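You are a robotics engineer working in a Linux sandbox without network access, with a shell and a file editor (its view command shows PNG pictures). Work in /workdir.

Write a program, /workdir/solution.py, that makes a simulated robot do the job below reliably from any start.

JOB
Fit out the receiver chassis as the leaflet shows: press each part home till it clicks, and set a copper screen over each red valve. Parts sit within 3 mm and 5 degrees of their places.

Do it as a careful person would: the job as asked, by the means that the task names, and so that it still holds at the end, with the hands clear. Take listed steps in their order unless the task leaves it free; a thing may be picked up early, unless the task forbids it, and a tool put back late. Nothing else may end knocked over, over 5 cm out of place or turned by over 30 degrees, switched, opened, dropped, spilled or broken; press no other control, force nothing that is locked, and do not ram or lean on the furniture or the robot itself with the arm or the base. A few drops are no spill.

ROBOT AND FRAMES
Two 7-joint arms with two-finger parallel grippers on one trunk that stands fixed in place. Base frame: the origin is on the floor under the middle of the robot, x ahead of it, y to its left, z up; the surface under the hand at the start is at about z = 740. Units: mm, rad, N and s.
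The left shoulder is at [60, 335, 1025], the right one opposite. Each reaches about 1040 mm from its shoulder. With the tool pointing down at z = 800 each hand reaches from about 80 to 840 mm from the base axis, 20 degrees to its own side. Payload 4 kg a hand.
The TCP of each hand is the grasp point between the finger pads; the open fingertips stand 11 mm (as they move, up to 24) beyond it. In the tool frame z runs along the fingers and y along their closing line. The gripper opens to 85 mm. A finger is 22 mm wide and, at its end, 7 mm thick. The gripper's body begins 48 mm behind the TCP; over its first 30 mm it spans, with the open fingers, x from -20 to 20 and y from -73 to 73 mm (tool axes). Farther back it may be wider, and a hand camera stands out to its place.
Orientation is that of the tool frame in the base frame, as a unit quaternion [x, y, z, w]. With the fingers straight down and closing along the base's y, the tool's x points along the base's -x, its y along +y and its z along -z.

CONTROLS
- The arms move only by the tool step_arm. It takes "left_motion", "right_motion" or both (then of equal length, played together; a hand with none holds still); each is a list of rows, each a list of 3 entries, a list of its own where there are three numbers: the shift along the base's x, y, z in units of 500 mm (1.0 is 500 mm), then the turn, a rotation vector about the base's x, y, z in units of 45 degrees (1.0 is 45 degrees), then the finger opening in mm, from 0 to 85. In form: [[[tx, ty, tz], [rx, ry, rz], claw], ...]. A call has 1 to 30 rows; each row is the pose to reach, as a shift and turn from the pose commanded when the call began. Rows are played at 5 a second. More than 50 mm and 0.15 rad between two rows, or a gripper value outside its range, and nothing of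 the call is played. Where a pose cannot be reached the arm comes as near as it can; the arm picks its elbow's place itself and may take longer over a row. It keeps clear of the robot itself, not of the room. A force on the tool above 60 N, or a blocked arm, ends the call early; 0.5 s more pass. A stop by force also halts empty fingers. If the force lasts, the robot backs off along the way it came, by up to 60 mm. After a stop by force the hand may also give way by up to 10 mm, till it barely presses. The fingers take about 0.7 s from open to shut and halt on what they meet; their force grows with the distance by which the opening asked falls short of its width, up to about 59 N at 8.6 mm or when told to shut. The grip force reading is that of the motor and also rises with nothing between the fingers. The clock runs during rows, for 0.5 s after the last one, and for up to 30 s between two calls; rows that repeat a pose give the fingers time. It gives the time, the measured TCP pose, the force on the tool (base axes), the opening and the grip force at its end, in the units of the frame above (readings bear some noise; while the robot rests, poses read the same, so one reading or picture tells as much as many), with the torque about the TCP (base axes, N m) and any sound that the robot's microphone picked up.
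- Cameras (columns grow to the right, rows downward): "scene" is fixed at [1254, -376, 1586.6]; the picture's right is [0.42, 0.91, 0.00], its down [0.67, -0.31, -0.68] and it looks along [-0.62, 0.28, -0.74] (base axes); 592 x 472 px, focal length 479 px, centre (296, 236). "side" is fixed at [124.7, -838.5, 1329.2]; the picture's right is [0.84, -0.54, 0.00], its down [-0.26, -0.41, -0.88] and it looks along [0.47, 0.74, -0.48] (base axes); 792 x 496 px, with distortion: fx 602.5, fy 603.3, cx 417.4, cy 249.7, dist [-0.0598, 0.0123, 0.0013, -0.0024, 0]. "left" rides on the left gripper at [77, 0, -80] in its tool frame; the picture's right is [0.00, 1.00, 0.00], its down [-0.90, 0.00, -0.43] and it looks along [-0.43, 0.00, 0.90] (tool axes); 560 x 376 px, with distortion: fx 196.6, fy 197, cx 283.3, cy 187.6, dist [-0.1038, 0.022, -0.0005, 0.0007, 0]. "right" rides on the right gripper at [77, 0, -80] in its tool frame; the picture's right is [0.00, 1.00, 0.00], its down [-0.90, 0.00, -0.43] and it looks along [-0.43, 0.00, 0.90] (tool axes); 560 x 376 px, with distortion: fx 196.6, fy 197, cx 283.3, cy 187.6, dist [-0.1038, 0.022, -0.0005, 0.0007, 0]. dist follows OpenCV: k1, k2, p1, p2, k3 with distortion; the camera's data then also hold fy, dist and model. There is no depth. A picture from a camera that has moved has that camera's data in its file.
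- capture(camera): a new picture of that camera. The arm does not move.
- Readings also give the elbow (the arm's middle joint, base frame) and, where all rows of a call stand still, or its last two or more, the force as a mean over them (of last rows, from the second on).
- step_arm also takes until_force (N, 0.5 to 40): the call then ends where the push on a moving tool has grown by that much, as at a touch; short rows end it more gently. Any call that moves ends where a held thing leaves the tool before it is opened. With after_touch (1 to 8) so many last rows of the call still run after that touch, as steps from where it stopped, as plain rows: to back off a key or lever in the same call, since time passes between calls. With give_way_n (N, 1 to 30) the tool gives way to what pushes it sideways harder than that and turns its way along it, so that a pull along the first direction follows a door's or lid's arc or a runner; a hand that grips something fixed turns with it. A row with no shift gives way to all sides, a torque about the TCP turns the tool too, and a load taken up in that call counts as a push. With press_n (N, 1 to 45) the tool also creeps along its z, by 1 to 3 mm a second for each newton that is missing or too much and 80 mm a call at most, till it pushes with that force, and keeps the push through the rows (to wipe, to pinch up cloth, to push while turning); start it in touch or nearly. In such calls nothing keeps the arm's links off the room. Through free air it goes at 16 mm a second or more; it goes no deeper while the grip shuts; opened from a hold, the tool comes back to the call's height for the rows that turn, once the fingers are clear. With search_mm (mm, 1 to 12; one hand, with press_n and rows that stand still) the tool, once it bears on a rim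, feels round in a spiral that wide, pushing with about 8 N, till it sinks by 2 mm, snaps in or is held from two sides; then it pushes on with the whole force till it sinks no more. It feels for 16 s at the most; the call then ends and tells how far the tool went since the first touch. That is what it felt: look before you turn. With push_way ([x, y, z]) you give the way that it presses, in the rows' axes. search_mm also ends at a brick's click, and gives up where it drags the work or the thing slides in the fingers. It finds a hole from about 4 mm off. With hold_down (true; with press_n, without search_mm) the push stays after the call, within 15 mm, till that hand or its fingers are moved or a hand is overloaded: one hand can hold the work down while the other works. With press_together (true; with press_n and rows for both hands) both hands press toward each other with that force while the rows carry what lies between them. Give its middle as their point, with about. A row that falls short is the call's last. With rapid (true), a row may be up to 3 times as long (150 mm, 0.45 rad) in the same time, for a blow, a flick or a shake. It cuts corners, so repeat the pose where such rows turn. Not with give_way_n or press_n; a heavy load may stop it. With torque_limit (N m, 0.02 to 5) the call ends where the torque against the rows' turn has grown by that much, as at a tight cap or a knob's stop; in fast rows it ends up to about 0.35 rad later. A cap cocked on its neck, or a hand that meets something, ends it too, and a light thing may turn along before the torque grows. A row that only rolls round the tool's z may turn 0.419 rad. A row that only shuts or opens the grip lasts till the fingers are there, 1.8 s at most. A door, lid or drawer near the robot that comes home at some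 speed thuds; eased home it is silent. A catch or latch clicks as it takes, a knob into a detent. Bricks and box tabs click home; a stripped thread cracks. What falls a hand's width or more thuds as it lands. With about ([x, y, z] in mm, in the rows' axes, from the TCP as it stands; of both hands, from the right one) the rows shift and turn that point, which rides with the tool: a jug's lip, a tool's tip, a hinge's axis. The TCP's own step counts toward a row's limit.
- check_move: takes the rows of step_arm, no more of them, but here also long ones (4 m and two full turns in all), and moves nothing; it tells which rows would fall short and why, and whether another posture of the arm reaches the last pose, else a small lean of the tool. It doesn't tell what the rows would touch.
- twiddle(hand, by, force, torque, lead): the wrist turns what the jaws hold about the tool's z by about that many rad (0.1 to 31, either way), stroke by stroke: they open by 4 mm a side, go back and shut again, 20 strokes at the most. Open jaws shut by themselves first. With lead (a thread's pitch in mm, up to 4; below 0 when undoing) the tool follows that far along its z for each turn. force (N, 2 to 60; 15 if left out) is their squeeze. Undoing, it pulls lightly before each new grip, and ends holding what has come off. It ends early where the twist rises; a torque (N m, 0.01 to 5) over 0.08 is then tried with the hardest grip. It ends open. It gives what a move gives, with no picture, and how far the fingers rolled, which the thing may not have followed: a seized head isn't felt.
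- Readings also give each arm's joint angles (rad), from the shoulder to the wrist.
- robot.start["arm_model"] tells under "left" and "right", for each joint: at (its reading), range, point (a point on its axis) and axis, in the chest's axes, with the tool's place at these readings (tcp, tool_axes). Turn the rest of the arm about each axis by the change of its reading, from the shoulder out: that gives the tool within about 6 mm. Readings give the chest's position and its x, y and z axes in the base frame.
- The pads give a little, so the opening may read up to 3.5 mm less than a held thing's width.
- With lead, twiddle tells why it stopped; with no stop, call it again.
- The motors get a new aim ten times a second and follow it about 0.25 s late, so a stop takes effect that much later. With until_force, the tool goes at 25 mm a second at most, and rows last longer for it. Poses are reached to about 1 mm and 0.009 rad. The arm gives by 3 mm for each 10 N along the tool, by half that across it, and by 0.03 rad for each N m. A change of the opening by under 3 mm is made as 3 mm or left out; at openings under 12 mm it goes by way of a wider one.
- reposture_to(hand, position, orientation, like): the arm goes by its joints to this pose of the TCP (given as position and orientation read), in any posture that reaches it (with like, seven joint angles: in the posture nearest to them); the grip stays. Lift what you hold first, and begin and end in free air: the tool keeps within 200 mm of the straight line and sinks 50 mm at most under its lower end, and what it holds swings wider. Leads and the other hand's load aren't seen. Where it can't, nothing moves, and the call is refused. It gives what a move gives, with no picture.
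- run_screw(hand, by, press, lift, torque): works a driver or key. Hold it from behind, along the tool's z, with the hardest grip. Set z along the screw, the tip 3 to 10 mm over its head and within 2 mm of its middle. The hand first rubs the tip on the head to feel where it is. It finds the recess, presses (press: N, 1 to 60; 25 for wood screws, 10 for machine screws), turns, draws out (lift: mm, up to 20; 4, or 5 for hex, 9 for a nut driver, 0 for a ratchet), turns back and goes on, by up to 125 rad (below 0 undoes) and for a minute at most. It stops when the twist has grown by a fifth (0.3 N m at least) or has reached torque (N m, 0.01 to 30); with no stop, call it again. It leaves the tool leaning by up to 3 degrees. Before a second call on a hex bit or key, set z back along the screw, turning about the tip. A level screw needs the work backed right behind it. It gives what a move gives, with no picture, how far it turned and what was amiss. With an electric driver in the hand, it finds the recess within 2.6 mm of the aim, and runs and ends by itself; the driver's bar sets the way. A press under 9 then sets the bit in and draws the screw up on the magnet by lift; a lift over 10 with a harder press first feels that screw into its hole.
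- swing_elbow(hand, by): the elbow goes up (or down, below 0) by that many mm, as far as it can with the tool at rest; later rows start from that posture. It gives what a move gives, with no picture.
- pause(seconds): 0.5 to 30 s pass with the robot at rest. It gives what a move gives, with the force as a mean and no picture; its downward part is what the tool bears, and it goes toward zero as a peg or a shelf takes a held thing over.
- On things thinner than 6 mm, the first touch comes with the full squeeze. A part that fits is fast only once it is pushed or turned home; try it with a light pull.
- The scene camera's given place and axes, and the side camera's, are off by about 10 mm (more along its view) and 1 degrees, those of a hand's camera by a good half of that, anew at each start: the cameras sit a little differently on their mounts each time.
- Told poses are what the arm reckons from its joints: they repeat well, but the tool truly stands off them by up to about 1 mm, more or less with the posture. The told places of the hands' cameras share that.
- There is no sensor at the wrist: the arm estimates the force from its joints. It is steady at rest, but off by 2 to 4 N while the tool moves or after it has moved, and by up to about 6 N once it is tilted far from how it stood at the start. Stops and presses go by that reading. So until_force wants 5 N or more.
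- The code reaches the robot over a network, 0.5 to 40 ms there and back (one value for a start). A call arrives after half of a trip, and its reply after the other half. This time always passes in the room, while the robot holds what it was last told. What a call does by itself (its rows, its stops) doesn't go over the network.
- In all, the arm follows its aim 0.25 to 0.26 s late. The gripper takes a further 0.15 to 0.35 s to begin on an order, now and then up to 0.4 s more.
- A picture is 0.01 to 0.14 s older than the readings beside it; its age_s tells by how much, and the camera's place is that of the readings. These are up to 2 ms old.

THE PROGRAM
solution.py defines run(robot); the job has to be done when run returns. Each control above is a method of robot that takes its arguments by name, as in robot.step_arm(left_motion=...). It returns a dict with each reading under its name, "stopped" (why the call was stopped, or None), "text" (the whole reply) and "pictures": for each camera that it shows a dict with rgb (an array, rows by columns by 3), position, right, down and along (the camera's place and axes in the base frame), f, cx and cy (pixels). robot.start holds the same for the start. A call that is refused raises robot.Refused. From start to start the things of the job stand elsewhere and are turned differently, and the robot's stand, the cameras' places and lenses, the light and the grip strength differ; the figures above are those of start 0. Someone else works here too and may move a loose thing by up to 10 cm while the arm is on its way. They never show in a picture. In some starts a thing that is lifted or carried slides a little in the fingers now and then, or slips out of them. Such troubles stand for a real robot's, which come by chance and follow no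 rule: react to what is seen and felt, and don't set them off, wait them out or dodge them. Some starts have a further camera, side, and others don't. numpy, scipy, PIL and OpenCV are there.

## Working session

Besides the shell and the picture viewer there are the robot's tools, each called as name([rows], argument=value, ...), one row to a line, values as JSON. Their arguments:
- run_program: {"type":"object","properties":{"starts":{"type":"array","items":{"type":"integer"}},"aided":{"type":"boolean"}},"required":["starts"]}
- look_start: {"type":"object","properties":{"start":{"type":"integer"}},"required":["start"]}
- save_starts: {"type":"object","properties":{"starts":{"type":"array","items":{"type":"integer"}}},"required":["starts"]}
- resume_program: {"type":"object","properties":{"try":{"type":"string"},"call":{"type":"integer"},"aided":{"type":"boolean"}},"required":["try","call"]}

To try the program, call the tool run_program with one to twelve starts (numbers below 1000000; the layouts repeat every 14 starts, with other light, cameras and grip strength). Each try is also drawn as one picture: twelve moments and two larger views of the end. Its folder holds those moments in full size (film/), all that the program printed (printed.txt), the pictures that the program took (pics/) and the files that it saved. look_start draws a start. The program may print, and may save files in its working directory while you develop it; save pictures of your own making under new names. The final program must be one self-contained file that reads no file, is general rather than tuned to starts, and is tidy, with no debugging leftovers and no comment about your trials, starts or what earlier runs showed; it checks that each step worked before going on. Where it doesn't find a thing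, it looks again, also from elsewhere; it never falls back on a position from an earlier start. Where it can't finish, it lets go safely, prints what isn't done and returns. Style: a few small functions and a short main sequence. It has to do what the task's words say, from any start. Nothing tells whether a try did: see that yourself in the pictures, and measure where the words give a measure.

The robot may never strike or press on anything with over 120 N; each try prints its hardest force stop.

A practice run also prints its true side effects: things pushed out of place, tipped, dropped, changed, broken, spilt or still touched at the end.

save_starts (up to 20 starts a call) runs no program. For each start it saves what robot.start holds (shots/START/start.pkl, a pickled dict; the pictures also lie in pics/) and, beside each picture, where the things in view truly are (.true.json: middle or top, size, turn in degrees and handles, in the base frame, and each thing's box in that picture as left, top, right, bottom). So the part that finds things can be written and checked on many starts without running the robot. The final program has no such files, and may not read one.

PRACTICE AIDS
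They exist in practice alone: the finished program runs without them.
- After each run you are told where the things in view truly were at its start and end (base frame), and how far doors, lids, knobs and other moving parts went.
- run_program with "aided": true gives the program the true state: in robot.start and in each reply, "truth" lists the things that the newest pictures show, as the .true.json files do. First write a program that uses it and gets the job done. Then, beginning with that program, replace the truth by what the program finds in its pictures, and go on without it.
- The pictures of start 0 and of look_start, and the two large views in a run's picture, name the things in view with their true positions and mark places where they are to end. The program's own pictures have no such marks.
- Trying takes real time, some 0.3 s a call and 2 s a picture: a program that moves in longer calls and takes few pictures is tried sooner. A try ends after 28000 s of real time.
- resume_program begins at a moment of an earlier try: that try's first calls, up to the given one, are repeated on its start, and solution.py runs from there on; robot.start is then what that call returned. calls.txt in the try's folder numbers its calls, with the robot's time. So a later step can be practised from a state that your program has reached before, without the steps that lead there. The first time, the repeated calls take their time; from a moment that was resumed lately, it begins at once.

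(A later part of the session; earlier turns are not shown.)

View /workdir/tmp/a.png

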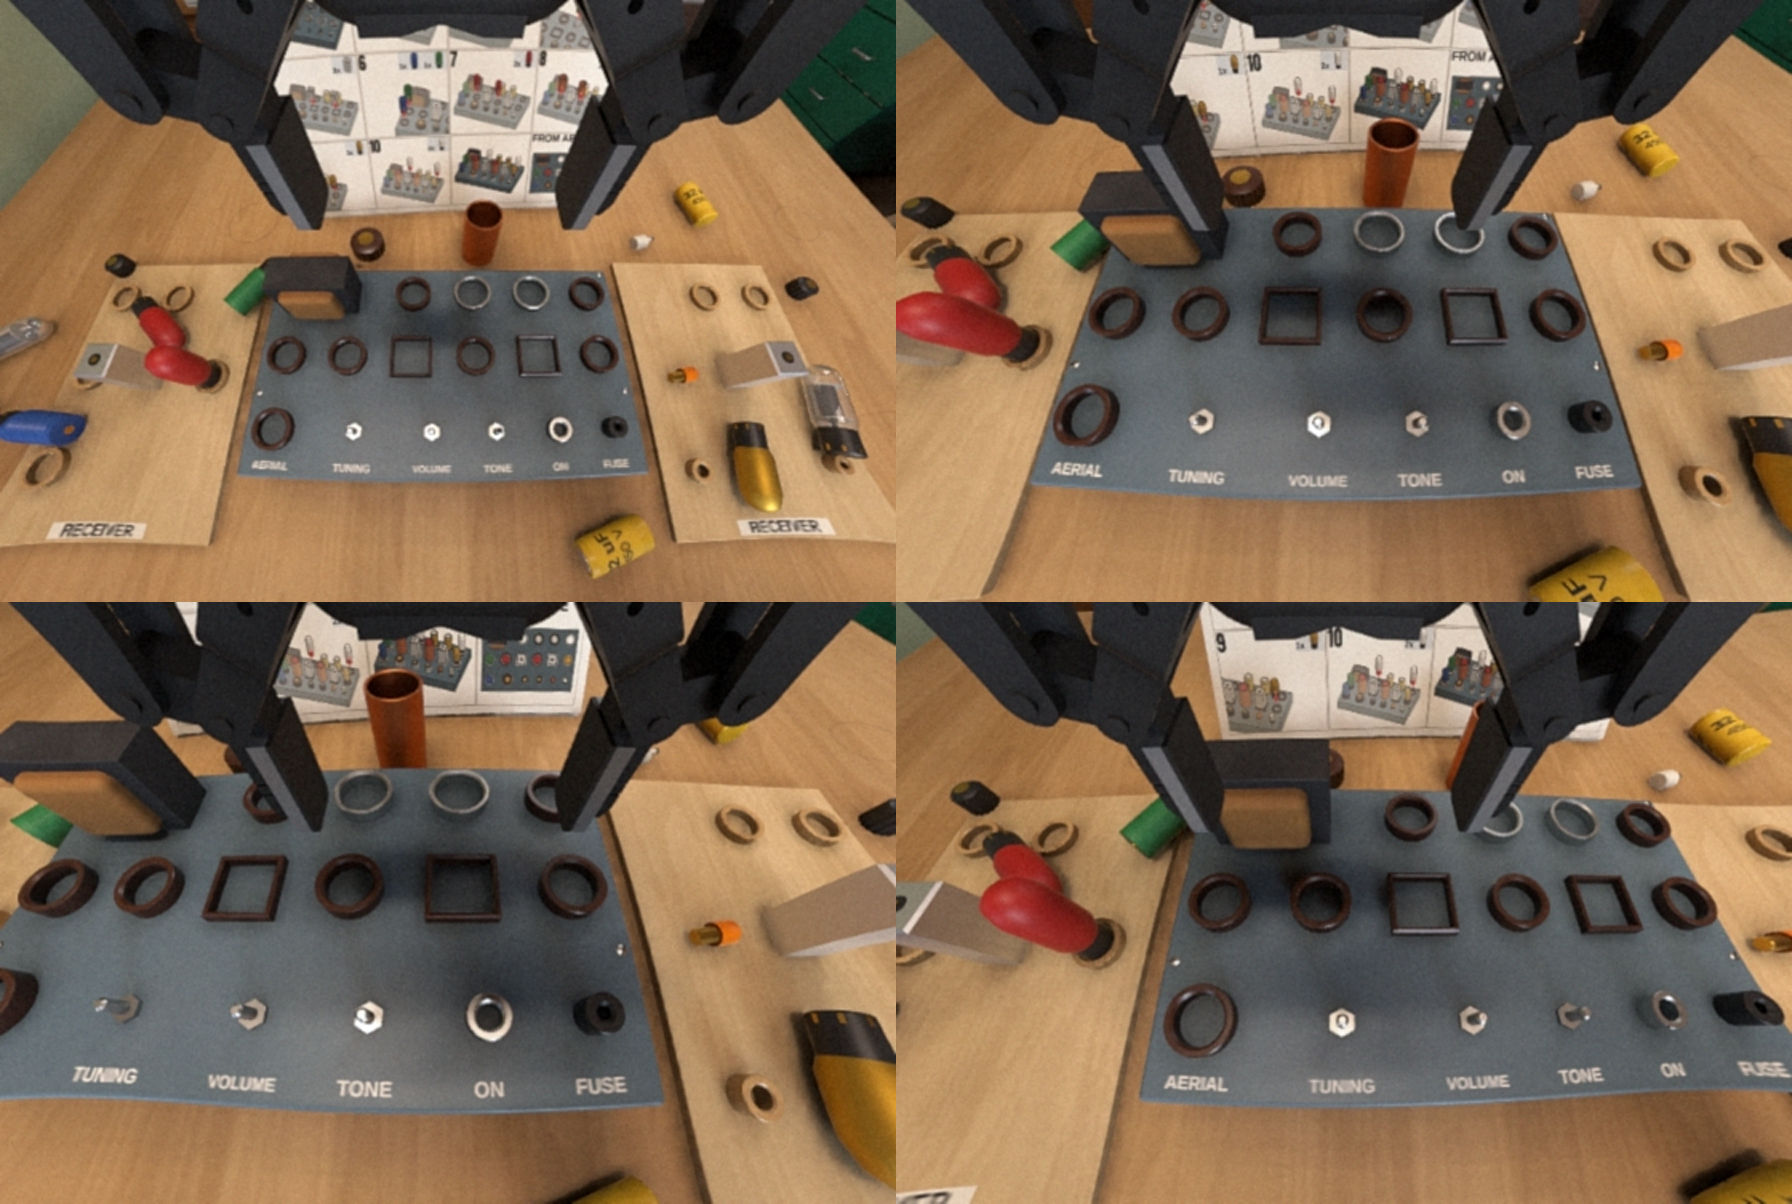

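View /workdir/tmp/b.png

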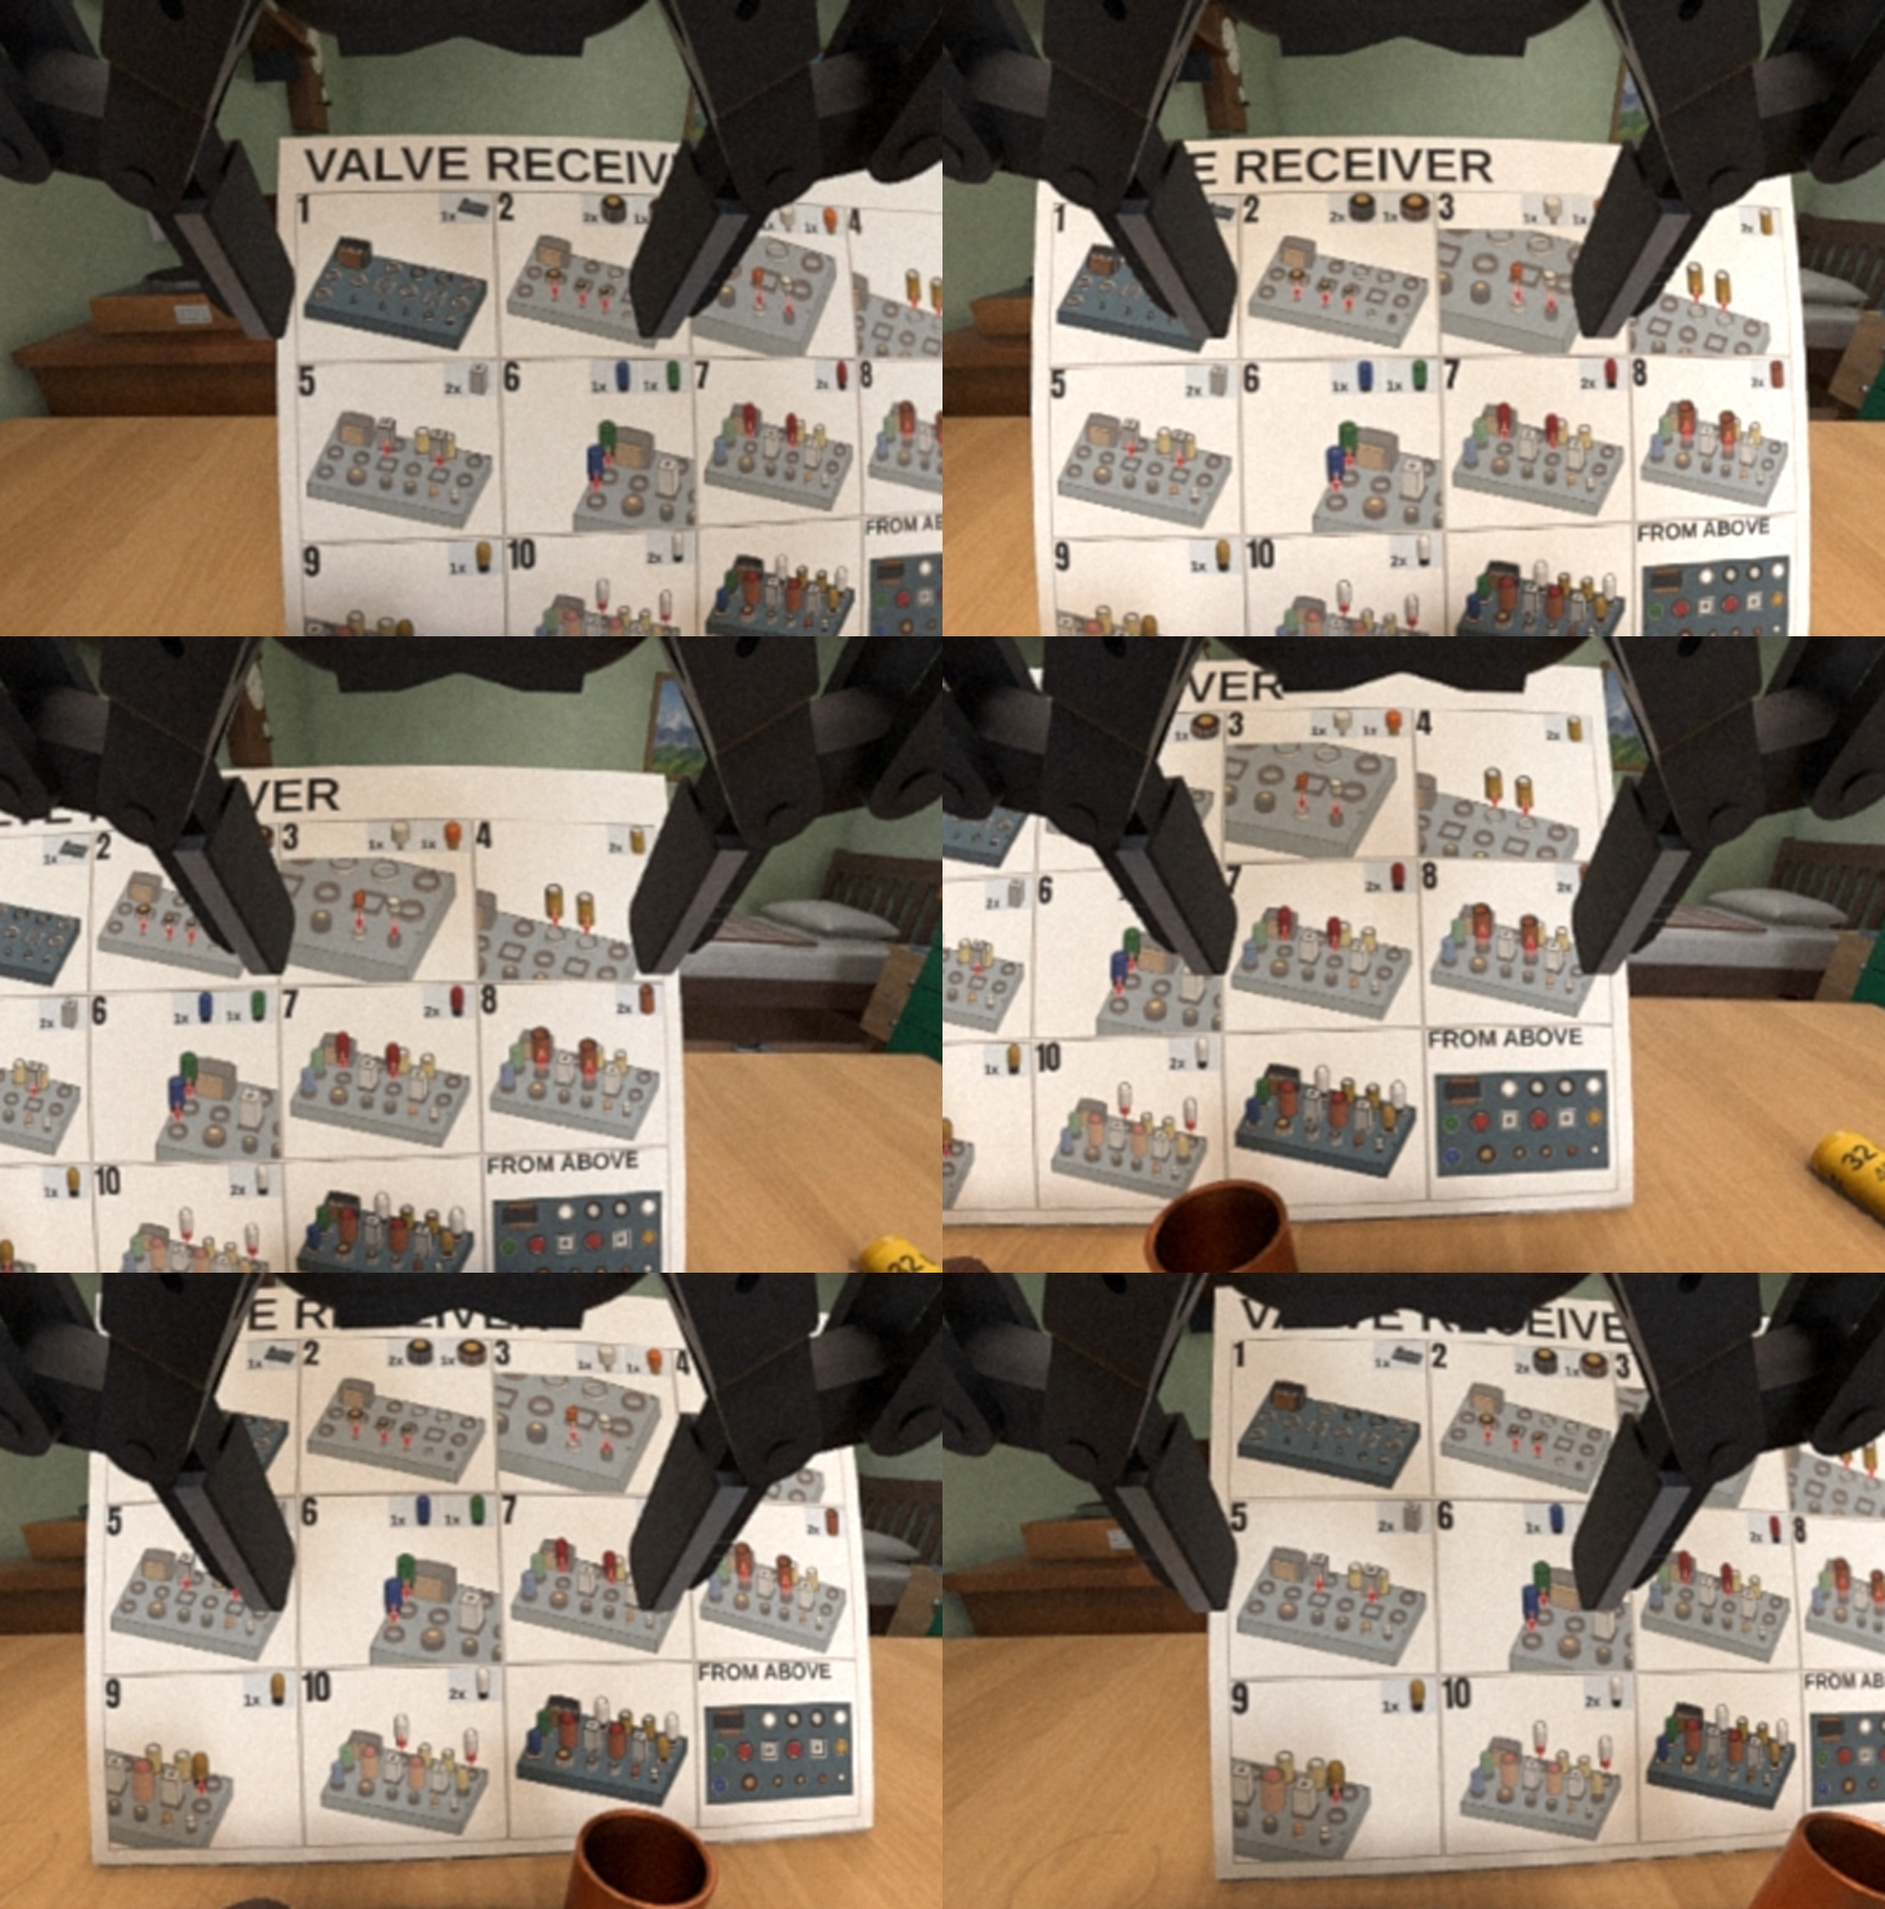

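```bash
cd /workdir
cat > solution.py <<'E'
import numpy as np, pickle, time, os, sys
from scipy.spatial.transform import Rotation as Rot
DOWN = Rot.from_quat([0,1,0,0])
def ori(yaw=0,tilt=0,az=0):
    a=np.radians(az)
    return Rot.from_rotvec(np.radians(tilt)*np.array([np.sin(a),-np.cos(a),0]))*Rot.from_euler('z',yaw,degrees=True)*DOWN
def run(robot):
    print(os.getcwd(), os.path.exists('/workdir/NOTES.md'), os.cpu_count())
    t0=time.time()
    st = dict(robot.start)
    log=[]
    cmd={h:(np.array(st[h+'_position']),Rot.from_quat(st[h+'_orientation'])) for h in('left','right')}
    def go(hand,p,R,claw=85,**kw):
        nonlocal st
        p0,R0=cmd[hand]
        d=np.array(p)-p0; w=(R*R0.inv()).as_rotvec()
        n=int(max(np.linalg.norm(d)/40,np.linalg.norm(w)/0.12))+1
        rows=[[list(d*(i+1)/n/500),list(w*(i+1)/n/(np.pi/4)),claw] for i in range(n)]
        rows+=[rows[-1]]*2
        t=time.time()
        r=robot.step_arm(**{hand+'_motion':rows},**kw)
        cmd[hand]=(np.array(p,float),R)
        if r['stopped']: cmd[hand]=(np.array(r[hand+'_position']),Rot.from_quat(r[hand+'_orientation']))
        print(hand,p,'->',r[hand+'_position'],np.round((Rot.from_quat(r[hand+'_orientation'])*R.inv()).as_rotvec(),4),r[hand+'_joint angles'],r[hand+'_wrist_force'],r['stopped'],r['time_s'],round(time.time()-t,2), [l for l in r['text'].split('\n') if not l.startswith(('left_','right_','chest','time_s'))])
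        st=r
        return r
    def snap(hand,tag):
        t=time.time()
        r=robot.capture(camera=hand)
        log.append(dict(tag=tag,hand=hand,pic=r['pictures'][hand],st={k:v for k,v in st.items() if k not in('truth','pictures')}))
        print('snap',round(time.time()-t,2))
    go('left',[425,400,1000],DOWN)
    for p,R in [([620,-60,930],ori()),([620,-60,880],ori(-45)),([620,-60,880],ori(-90)),([620,-60,880],ori(-135)),([620,-60,880],ori(-180)),([620,-60,880],ori(-90)),
                ([620,-60,880],ori(0,30,0)),([680,-60,860],ori(0,20,0)),([640,40,900],ori(0,30,60)),([620,-100,860],ori(0,-20,0))]:
        go('right',p,R); snap('right','cal')
    # close views of parts
    for p,R in [([580,-290,830],ori(0,-20)),([570,-350,850],ori(0,-20)),([620,-460,830],ori(0,-20)),([530,-200,820],ori(0,-20)),([760,-290,810],ori()),([740,-290,800],ori(0,25)),([700,-490,810],ori(0,25))]:
        go('right',p,R); snap('right','part')
    go('right',[450,-300,1000],ori())
    for p,R in [([620,60,930],ori()),([620,60,880],ori(45)),([620,60,880],ori(90)),([620,60,880],ori(135)),([620,60,880],ori(180)),([620,60,880],ori(90)),
                ([620,60,880],ori(0,30,0)),([680,60,880],ori(0,20,0)),([640,-40,900],ori(0,30,-60)),([620,100,880],ori(0,-20,0))]:
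        go('left',p,R); snap('left','cal')
    for p,R in [([600,275,880],ori(0,-20)),([620,370,830],ori(0,-20)),([700,470,860],ori(0,0)),([770,180,850],ori(0,5))]:
        go('left',p,R); snap('left','part')
    # gripper seen from the other hand
    go('left',[500,250,1000],ori(0,0))
    go('left',[500,100,1000],ori(0,70,-90))
    go('right',[500,-60,950],ori(0))
    go('left',[500,130,980],Rot.from_euler('z',-90,degrees=True)*ori(0,65,0))
    snap('left','grip'); snap('side','grip')
    go('right',[500,-60,950],ori(-90)); snap('left','grip')
    go('right',[500,-60,950],ori(-90),31); go('right',[500,-60,950],ori(-90),31); snap('left','grip')
    go('right',[500,-60,950],ori(-90),0); go('right',[500,-60,950],ori(-90),0); snap('left','grip')
    pickle.dump(log,open('log.pkl','wb'))
    print(time.time()-t0)
E
```

```text
(no output)
```

run_program(starts=[0])

```text
start 0: the program ran to its end; ended at 98 s after 78 calls; force stops 0; side effects: none; picture: runs/004_start0/film.png
truly, at the start (base frame, mm): copper screen middle [576.0, 466.0, 777.0], turned 17.0 degrees; copper screen middle [790.0, -95.0, 777.0], turned -154.0 degrees; green coil middle [731.0, 169.0, 763.0], turned -134.0 degrees; blue coil middle [570.0, 367.0, 763.0], turned 173.0 degrees; red valve middle [682.0, 275.0, 763.0], turned -1.0 degrees; red valve middle [627.0, 200.0, 790.0], turned -90.0 degrees; gold valve middle [534.0, -353.0, 763.0], turned -11.0 degrees; clear valve middle [661.0, 476.0, 755.0], turned 126.0 degrees; clear valve middle [585.0, -462.0, 763.0], turned 108.0 degrees; square filter can middle [627.0, 275.0, 782.0], turned -90.0 degrees; square filter can middle [627.0, -375.0, 782.0], turned -90.0 degrees; smoothing capacitor middle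 [869.0, -417.0, 755.0], turned 11.0 degrees; smoothing capacitor middle [477.0, -201.0, 755.0], turned 108.0 degrees; large knob middle [797.0, 44.0, 751.0], turned 148.0 degrees; small knob middle [766.0, 373.0, 759.0], turned -175.0 degrees; small knob middle [735.0, -527.0, 751.0], turned -36.0 degrees
truly, at the end (base frame, mm): copper screen middle [576.0, 466.0, 777.0], turned 17.0 degrees; copper screen middle [790.0, -95.0, 777.0], turned -154.0 degrees; green coil middle [731.0, 169.0, 763.0], turned -134.0 degrees; blue coil middle [570.0, 367.0, 763.0], turned 173.0 degrees; red valve middle [682.0, 275.0, 763.0], turned -1.0 degrees; red valve middle [627.0, 200.0, 790.0], turned -90.0 degrees; gold valve middle [534.0, -355.0, 764.0], turned -100.0 degrees; clear valve middle [661.0, 476.0, 755.0], turned 126.0 degrees; clear valve middle [586.0, -460.0, 764.0], turned 75.0 degrees; square filter can middle [627.0, 275.0, 782.0], turned -90.0 degrees; square filter can middle [610.0, -323.0, 764.0], turned 172.0 degrees; smoothing capacitor middle [869.0, -417.0, 755.0], turned 11.0 degrees; smoothing capacitor middle [477.0, -201.0, 755.0], turned 108.0 degrees; large knob middle [797.0, 44.0, 751.0], turned 148.0 degrees; small knob middle [766.0, 373.0, 759.0], turned -175.0 degrees; small knob middle [735.0, -527.0, 751.0], turned -36.0 degrees
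w a turn about the tool's z of: [0.0, -6.283]"]
snap 1.8
left [770, 180, 850] -> [769.9, 179.7, 850.0] [0.0019 0.0012 0.0021] [0.079, 1.239, -0.745, 0.483, 0.731, 1.457, 2.738] [-0.6, 0.5, -0.9] None 76.9 5.29 ["left joints allow a turn about the tool's z of: [0.349, -5.934]"]
snap 1.28
left [500, 250, 1000] -> [499.4, 250.0, 1000.1] [ 0.004 -0.002  0.004] [-0.445, 0.56, -1.014, 1.529, 0.489, 1.323, 2.517] [0.4, 0.9, 0.1] None 79.5 4.35 ["left joints allow a turn about the tool's z of: [1.047, -6.283]"]
left [500, 100, 1000] -> [500.0, 99.8, 1000.9] [ 0.0019  0.0016 -0.0011] [-0.855, 1.384, -1.59, 1.815, 0.354, 0.682, 2.721] [-3.5, 1.4, -0.1] None 82.6 6.5 ["left joints allow a turn about the tool's z of: [1.047, -6.283]"]
right [500, -60, 950] -> [500.2, -59.6, 949.7] [0.002 0.002 0.   ] [0.017, 0.801, -1.051, 1.372, 0.688, 1.356, 2.07] [-0.2, 0.8, 2.1] None 84.9 4.23 ["right joints allow a turn about the tool's z of: [6.283, -1.222]"]
left [500, 130, 980] -> [499.0, 123.1, 985.4] [-0.0149  0.3626  0.1505] [-0.169, 2.108, -3.06, 1.824, 1.539, 1.944, 3.06] [-2.9, 1.3, -0.2] None 88.3 6.16 ['left hand out of reach, approached as far as the arm can: row 11 (row 11: joint 3, 7 at its end (1 is at the shoulder); short by 2.0 mm and 0.052 rad)', "left joints allow a turn about the tool's z of: [0.0, -6.109]"]
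snap 1.68
snap 1.72
right [500, -60, 950] -> [500.4, -59.8, 950.2] [0.0028 0.     0.0028] [0.169, 0.665, -0.677, 1.379, 0.419, 1.241, 0.698] [0.2, 1.2, 1.4] None 92.1 6.92 ["right joints allow a turn about the tool's z of: [4.887, -2.793]"]
snap 1.38
right [500, -60, 950] -> [500.4, -59.8, 950.2] [0.0028 0.     0.0028] [0.169, 0.665, -0.677, 1.379, 0.419, 1.241, 0.698] [0.2, 1.1, 1.5] None 94.0 3.68 ["right joints allow a turn about the tool's z of: [4.887, -2.793]"]
right [500, -60, 950] -> [500.4, -59.8, 950.2] [0.0028 0.     0.0028] [0.169, 0.665, -0.677, 1.379, 0.419, 1.241, 0.698] [0.2, 1.1, 1.4] None 95.2 1.87 ["right joints allow a turn about the tool's z of: [4.887, -2.793]"]
snap 1.18
right [500, -60, 950] -> [500.4, -59.9, 950.2] [0.0028 0.     0.0028] [0.169, 0.665, -0.677, 1.379, 0.419, 1.241, 0.698] [0.2, 1.1, 1.5] None 96.9 4.08 ["right joints allow a turn about the tool's z of: [4.887, -2.793]"]
right [500, -60, 950] -> [500.4, -59.9, 950.2] [0.0028 0.     0.0028] [0.169, 0.665, -0.677, 1.379, 0.419, 1.241, 0.698] [0.1, 1.1, 1.5] None 98.0 2.66 ["right joints allow a turn about the tool's z of: [4.887, -2.793]"]
snap 1.44
228.29035115242004
```

```bash
cd /workdir; d=$(ls -d runs/* | tail -1); echo $d; cat $d/printed.txt | cut -c1-330
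```

```text
runs/004_start0
/workdir/runs/004_start0 True 2
left [425, 400, 1000] -> [425.3, 400.1, 999.9] [ 0.    -0.002  0.   ] [-0.867, 0.312, -0.873, 1.765, 0.257, 1.183, 3.061] [0.3, -1.2, -0.8] None 2.4 4.16 ["left joints allow a turn about the tool's z of: [0.873, -6.283]"]
right [620, -60, 930] -> [619.9, -60.1, 929.6] [ 0.002  0.    -0.004] [0.134, 0.99, -0.899, 0.918, 0.714, 1.491, 2.332] [1.1, -0.3, 0.5] None 4.9 4.68 ["right joints allow a turn about the tool's z of: [5.934, -0.873]"]
snap 1.39
right [620, -60, 880] -> [619.9, -60.0, 880.0] [ 0.0014 -0.0071  0.004 ] [0.157, 0.991, -0.747, 1.014, 0.628, 1.332, 1.567] [0.0, 0.4, 0.7] None 7.3 3.43 ["right joints allow a turn about the tool's z of: [5.236, -1.571]"]
snap 1.65
right [620, -60, 880] -> [620.3, -59.7, 879.9] [-0.0028  0.0028  0.0028] [0.218, 0.956, -0.576, 1.002, 0.482, 1.304, 0.859] [-0.5, 0.6, 1.3] None 9.6 3.88 ["right joints allow a turn about the tool's z of: [4.538, -2.443]"]
snap 1.22
right [620, -60, 880] -> [620.0, -59.5, 880.1] [-0.0008  0.0018  0.0005] [0.272, 0.925, -0.426, 1.009, 0.354, 1.274, 0.14] [0.3, -0.5, 2.0] None 11.9 3.71 ["right joints allow a turn about the tool's z of: [3.665, -3.142]"]
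snap 1.29
right [620, -60, 880] -> [620.1, -59.7, 880.1] [-0.002 -0.    -0.   ] [0.346, 0.899, -0.243, 1.014, 0.202, 1.25, -0.564] [-0.7, 0.8, 0.6] None 14.3 4.28 ["right joints allow a turn about the tool's z of: [2.967, -4.014]"]
snap 1.64
right [620, -60, 880] -> [620.3, -59.9, 880.3] [ 0.0014 -0.0014 -0.0028] [0.209, 0.955, -0.592, 1.011, 0.492, 1.299, 0.85] [-0.5, 1.6, 0.8] None 18.0 6.73 ["right joints allow a turn about the tool's z of: [4.538, -2.443]"]
snap 1.16
right [620, -60, 880] -> [619.9, -60.0, 880.5] [-0.0024  0.0016  0.0014] [0.192, 0.756, -0.649, 1.641, 1.21, 0.77, 1.653] [0.2, -0.2, -0.7] None 21.8 6.01 ["right joints allow a turn about the tool's z of: [6.283, -1.396]"]
snap 1.77
right [680, -60, 860] -> [680.3, -60.0, 859.6] [ 0.0003 -0.0006 -0.002 ] [0.098, 0.991, -0.84, 1.25, 1.063, 1.025, 2.037] [-0.2, 0.9, 1.1] None 23.1 2.36 ["right joints allow a turn about the tool's z of: [6.283, -1.047]"]
snap 1.06
right [640, 40, 900] -> [639.7, 40.3, 900.2] [-0.0025  0.0004  0.0018] [-0.054, 1.018, -1.075, 1.344, 0.894, 0.77, 2.096] [0.6, 1.0, 0.3] None 24.9 2.8 ["right joints allow a turn about the tool's z of: [6.283, -1.047]"]
snap 1.21
right [620, -100, 860] -> [619.9, -99.9, 859.7] [ 0.002   0.0006 -0.0003] [0.18, 1.299, -0.958, 0.443, 0.719, 1.876, 2.574] [0.8, 0.5, 0.8] None 27.2 3.47 ["right joints allow a turn about the tool's z of: [5.76, -0.524]"]
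snap 1.46
right [580, -290, 830] -> [579.9, -290.2, 829.7] [0.0023 0.0006 0.0016] [-0.305, 1.178, -1.005, 1.049, 0.75, 1.628, 2.611] [1.2, 1.0, 0.4] None 29.2 2.9 ["right joints allow a turn about the tool's z of: [6.283, -0.524]"]
snap 1.02
right [570, -350, 850] -> [570.2, -350.3, 850.4] [ 0.0043 -0.0013  0.0013] [-0.422, 1.14, -1.03, 1.087, 0.768, 1.66, 2.684] [1.0, 1.1, 0.6] None 30.5 2.6 ["right joints allow a turn about the tool's z of: [6.283, -0.524]"]
snap 1.11
right [620, -460, 830] -> [620.0, -460.0, 829.6] [ 0.0039  0.0006 -0.0007] [-0.442, 1.258, -0.951, 0.726, 0.848, 1.778, 3.004] [-0.3, 0.3, 0.4] None 32.3 3.75 ["right joints allow a turn about the tool's z of: [6.283, 0.0]"]
snap 1.37
right [530, -200, 820] -> [529.9, -199.7, 820.4] [0.0023 0.0006 0.0016] [-0.22, 1.152, -1.042, 1.239, 0.723, 1.51, 2.379] [0.4, 0.3, 0.0] None 34.6 6.64 ["right joints allow a turn about the tool's z of: [6.283, -0.873]"]
snap 1.17
right [760, -290, 810] -> [759.6, -290.0, 809.7] [-0.004  0.004  0.002] [-0.122, 1.321, -0.967, 0.527, 0.929, 1.511, 2.838] [0.0, 0.5, 1.6] None 37.0 5.22 ["right joints allow a turn about the tool's z of: [6.109, -0.175]"]
snap 1.34
right [740, -290, 800] -> [739.7, -289.8, 800.4] [-0.002   0.0007 -0.0004] [-0.36, 1.063, -0.857, 1.431, 1.269, 0.745, 2.203] [0.6, 0.5, 1.2] None 38.8 3.32 ["right joints allow a turn about the tool's z of: [6.283, -0.873]"]
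snap 1.78
right [700, -490, 810] -> [700.0, -490.0, 810.2] [-0.0024  0.0007  0.0015] [-0.792, 1.061, -0.948, 1.496, 1.18, 0.688, 2.609] [0.6, 0.2, 1.5] None 41.0 3.43 ["right joints allow a turn about the tool's z of: [6.283, -0.524]"]
snap 1.28
right [450, -300, 1000] -> [449.8, -300.0, 1000.2] [0.002 0.    0.   ] [-0.77, 0.562, -1.311, 1.702, 0.559, 1.321, 2.494] [0.7, -0.1, -0.7] None 43.9 4.98 ["right joints allow a turn about the tool's z of: [6.109, -1.222]"]
left [620, 60, 930] -> [619.7, 60.2, 929.7] [0. 0. 0.] [0.197, 0.93, -0.674, 0.923, 0.531, 1.431, 2.417] [0.6, -0.2, -0.9] None 46.8 6.26 ["left joints allow a turn about the tool's z of: [0.698, -6.109]"]
snap 1.3
left [620, 60, 880] -> [620.0, 60.2, 880.4] [-0.0011 -0.0026  0.0005] [0.243, 0.935, -0.497, 1.012, 0.414, 1.281, 1.677] [0.8, -0.6, -0.5] None 49.1 4.3 ["left joints allow a turn about the tool's z of: [1.571, -5.411]"]
snap 1.58
left [620, 60, 880] -> [619.9, 60.5, 879.9] [0.     0.0028 0.    ] [0.309, 0.911, -0.326, 1.011, 0.267, 1.26, 0.972] [0.0, -0.3, -0.2] None 51.5 3.63 ["left joints allow a turn about the tool's z of: [2.443, -4.538]"]
snap 1.27
left [620, 60, 880] -> [619.9, 60.2, 880.4] [-0.0011  0.0026 -0.0005] [0.382, 0.892, -0.152, 1.014, 0.122, 1.248, 0.271] [1.1, 0.2, -1.1] None 53.8 4.6 ["left joints allow a turn about the tool's z of: [3.142, -3.84]"]
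snap 1.31
left [620, 60, 880] -> [619.9, 60.3, 880.2] [-0.    -0.     0.004] [0.459, 0.88, 0.028, 1.025, -0.024, 1.237, -0.435] [-0.3, 1.3, -1.0] None 56.2 4.2 ["left joints allow a turn about the tool's z of: [4.014, -2.967]"]
snap 1.47
left [620, 60, 880] -> [620.2, 60.0, 879.5] [0.0042 0.0014 0.0014] [0.314, 0.913, -0.323, 1.007, 0.269, 1.264, 0.969] [0.6, 0.4, 0.1] None 59.9 5.11 ["left joints allow a turn about the tool's z of: [2.443, -4.538]"]
snap 1.06
left [620, 60, 880] -> [619.3, 59.8, 880.3] [0.0033 0.0016 0.003 ] [0.354, 0.689, -0.372, 1.646, 1.009, 0.627, 1.761] [-1.0, 1.5, -0.6] None 63.7 5.64 ["left joints allow a turn about the tool's z of: [1.396, -6.283]"]
snap 1.65
left [680, 60, 880] -> [680.2, 60.5, 880.2] [-0.0003  0.0033  0.002 ] [0.175, 0.899, -0.641, 1.23, 0.841, 0.962, 2.159] [-0.2, 1.7, -1.3] None 65.0 2.7 ["left joints allow a turn about the tool's z of: [1.047, -6.283]"]
snap 1.17
left [640, -40, 900] -> [640.0, -39.4, 900.7] [ 0.0001 -0.0007  0.0022] [0.0, 0.935, -0.894, 1.349, 0.665, 0.679, 2.232] [-1.0, 0.6, 0.0] None 66.8 3.38 ["left joints allow a turn about the tool's z of: [1.047, -6.283]"]
snap 1.2
left [620, 100, 880] -> [619.6, 100.5, 879.9] [0.0007 0.0026 0.0039] [0.213, 1.257, -0.785, 0.398, 0.565, 1.902, 2.616] [0.8, -1.1, 0.9] None 69.1 3.98 ["left joints allow a turn about the tool's z of: [0.349, -5.76]"]
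snap 1.66
left [600, 275, 880] -> [600.0, 275.4, 880.0] [0.0007 0.0006 0.0039] [-0.187, 1.1, -0.826, 0.873, 0.585, 1.719, 2.719] [0.9, -0.7, -0.1] None 71.1 4.19 ["left joints allow a turn about the tool's z of: [0.349, -6.283]"]
snap 1.01
left [620, 370, 830] -> [620.2, 370.1, 830.3] [0.0023 0.0006 0.0016] [-0.297, 1.189, -0.778, 0.808, 0.648, 1.689, 2.894] [-0.4, -1.4, -0.5] None 72.6 3.11 ["left joints allow a turn about the tool's z of: [0.175, -6.283]"]
snap 1.4
left [700, 470, 860] -> [700.0, 470.9, 860.5] [0.004 0.004 0.   ] [-0.473, 1.121, -0.833, 0.822, 0.742, 1.428, 3.033] [-0.5, -0.4, 0.5] None 74.3 3.48 ["left joints allow a turn about the tool's z of: [0.0, -6.283]"]
snap 1.8
left [770, 180, 850] -> [769.9, 179.7, 850.0] [0.0019 0.0012 0.0021] [0.079, 1.239, -0.745, 0.483, 0.731, 1.457, 2.738] [-0.6, 0.5, -0.9] None 76.9 5.29 ["left joints allow a turn about the tool's z of: [0.349, -5.934]"]
snap 1.28
left [500, 250, 1000] -> [499.4, 250.0, 1000.1] [ 0.004 -0.002  0.004] [-0.445, 0.56, -1.014, 1.529, 0.489, 1.323, 2.517] [0.4, 0.9, 0.1] None 79.5 4.35 ["left joints allow a turn about the tool's z of: [1.047, -6.283]"]
left [500, 100, 1000] -> [500.0, 99.8, 1000.9] [ 0.0019  0.0016 -0.0011] [-0.855, 1.384, -1.59, 1.815, 0.354, 0.682, 2.721] [-3.5, 1.4, -0.1] None 82.6 6.5 ["left joints allow a turn about the tool's z of: [1.047, -6.283]"]
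right [500, -60, 950] -> [500.2, -59.6, 949.7] [0.002 0.002 0.   ] [0.017, 0.801, -1.051, 1.372, 0.688, 1.356, 2.07] [-0.2, 0.8, 2.1] None 84.9 4.23 ["right joints allow a turn about the tool's z of: [6.283, -1.222]"]
left [500, 130, 980] -> [499.0, 123.1, 985.4] [-0.0149  0.3626  0.1505] [-0.169, 2.108, -3.06, 1.824, 1.539, 1.944, 3.06] [-2.9, 1.3, -0.2] None 88.3 6.16 ['left hand out of reach, approached as far as the arm can: row 11 (row 11: joint 3, 7 at its end (1 is at the shoulder); short by 2.0 mm and 0.052 rad)', "left joints allow a
snap 1.68
snap 1.72
right [500, -60, 950] -> [500.4, -59.8, 950.2] [0.0028 0.     0.0028] [0.169, 0.665, -0.677, 1.379, 0.419, 1.241, 0.698] [0.2, 1.2, 1.4] None 92.1 6.92 ["right joints allow a turn about the tool's z of: [4.887, -2.793]"]
snap 1.38
right [500, -60, 950] -> [500.4, -59.8, 950.2] [0.0028 0.     0.0028] [0.169, 0.665, -0.677, 1.379, 0.419, 1.241, 0.698] [0.2, 1.1, 1.5] None 94.0 3.68 ["right joints allow a turn about the tool's z of: [4.887, -2.793]"]
right [500, -60, 950] -> [500.4, -59.8, 950.2] [0.0028 0.     0.0028] [0.169, 0.665, -0.677, 1.379, 0.419, 1.241, 0.698] [0.2, 1.1, 1.4] None 95.2 1.87 ["right joints allow a turn about the tool's z of: [4.887, -2.793]"]
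snap 1.18
right [500, -60, 950] -> [500.4, -59.9, 950.2] [0.0028 0.     0.0028] [0.169, 0.665, -0.677, 1.379, 0.419, 1.241, 0.698] [0.2, 1.1, 1.5] None 96.9 4.08 ["right joints allow a turn about the tool's z of: [4.887, -2.793]"]
right [500, -60, 950] -> [500.4, -59.9, 950.2] [0.0028 0.     0.0028] [0.169, 0.665, -0.677, 1.379, 0.419, 1.241, 0.698] [0.1, 1.1, 1.5] None 98.0 2.66 ["right joints allow a turn about the tool's z of: [4.887, -2.793]"]
snap 1.44
228.29035115242004
```

```bash
cd /workdir; cat > view.py <<'E'
import cv2, numpy as np
def sheet(ims,path,cols=3,scale=1.0,labels=None,flip=False):
    out=[]
    for i,im in enumerate(ims):
        im=np.ascontiguousarray(im[::-1,::-1,::-1] if flip else im[...,::-1])
        if scale!=1: im=cv2.resize(im,None,fx=scale,fy=scale,interpolation=cv2.INTER_CUBIC if scale>1 else cv2.INTER_AREA)
        cv2.putText(im,str(labels[i] if labels else i),(4,16),0,0.5,(0,255,255),1,cv2.LINE_AA)
        out.append(im)
    H=max(i.shape[0] for i in out); W=max(i.shape[1] for i in out)
    out=[np.pad(i,((0,H-i.shape[0]),(0,W-i.shape[1]),(0,0))) for i in out]
    while len(out)%cols: out.append(np.zeros_like(out[0]))
    cv2.imwrite(path,np.vstack([np.hstack(out[j:j+cols]) for j in range(0,len(out),cols)]))
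E
python3 - <<'E'
import pickle, cv2, numpy as np
from view import sheet
L=pickle.load(open('runs/004_start0/log.pkl','rb'))
sheet([r['pic']['rgb'] for r in L if r['tag']=='part'],'tmp/a.png',3,1.15,flip=True)
sheet([r['pic']['rgb'] for r in L if r['tag']=='grip'],'tmp/b.png',2,1.15,flip=False)
E
```

```text
(no output)
```

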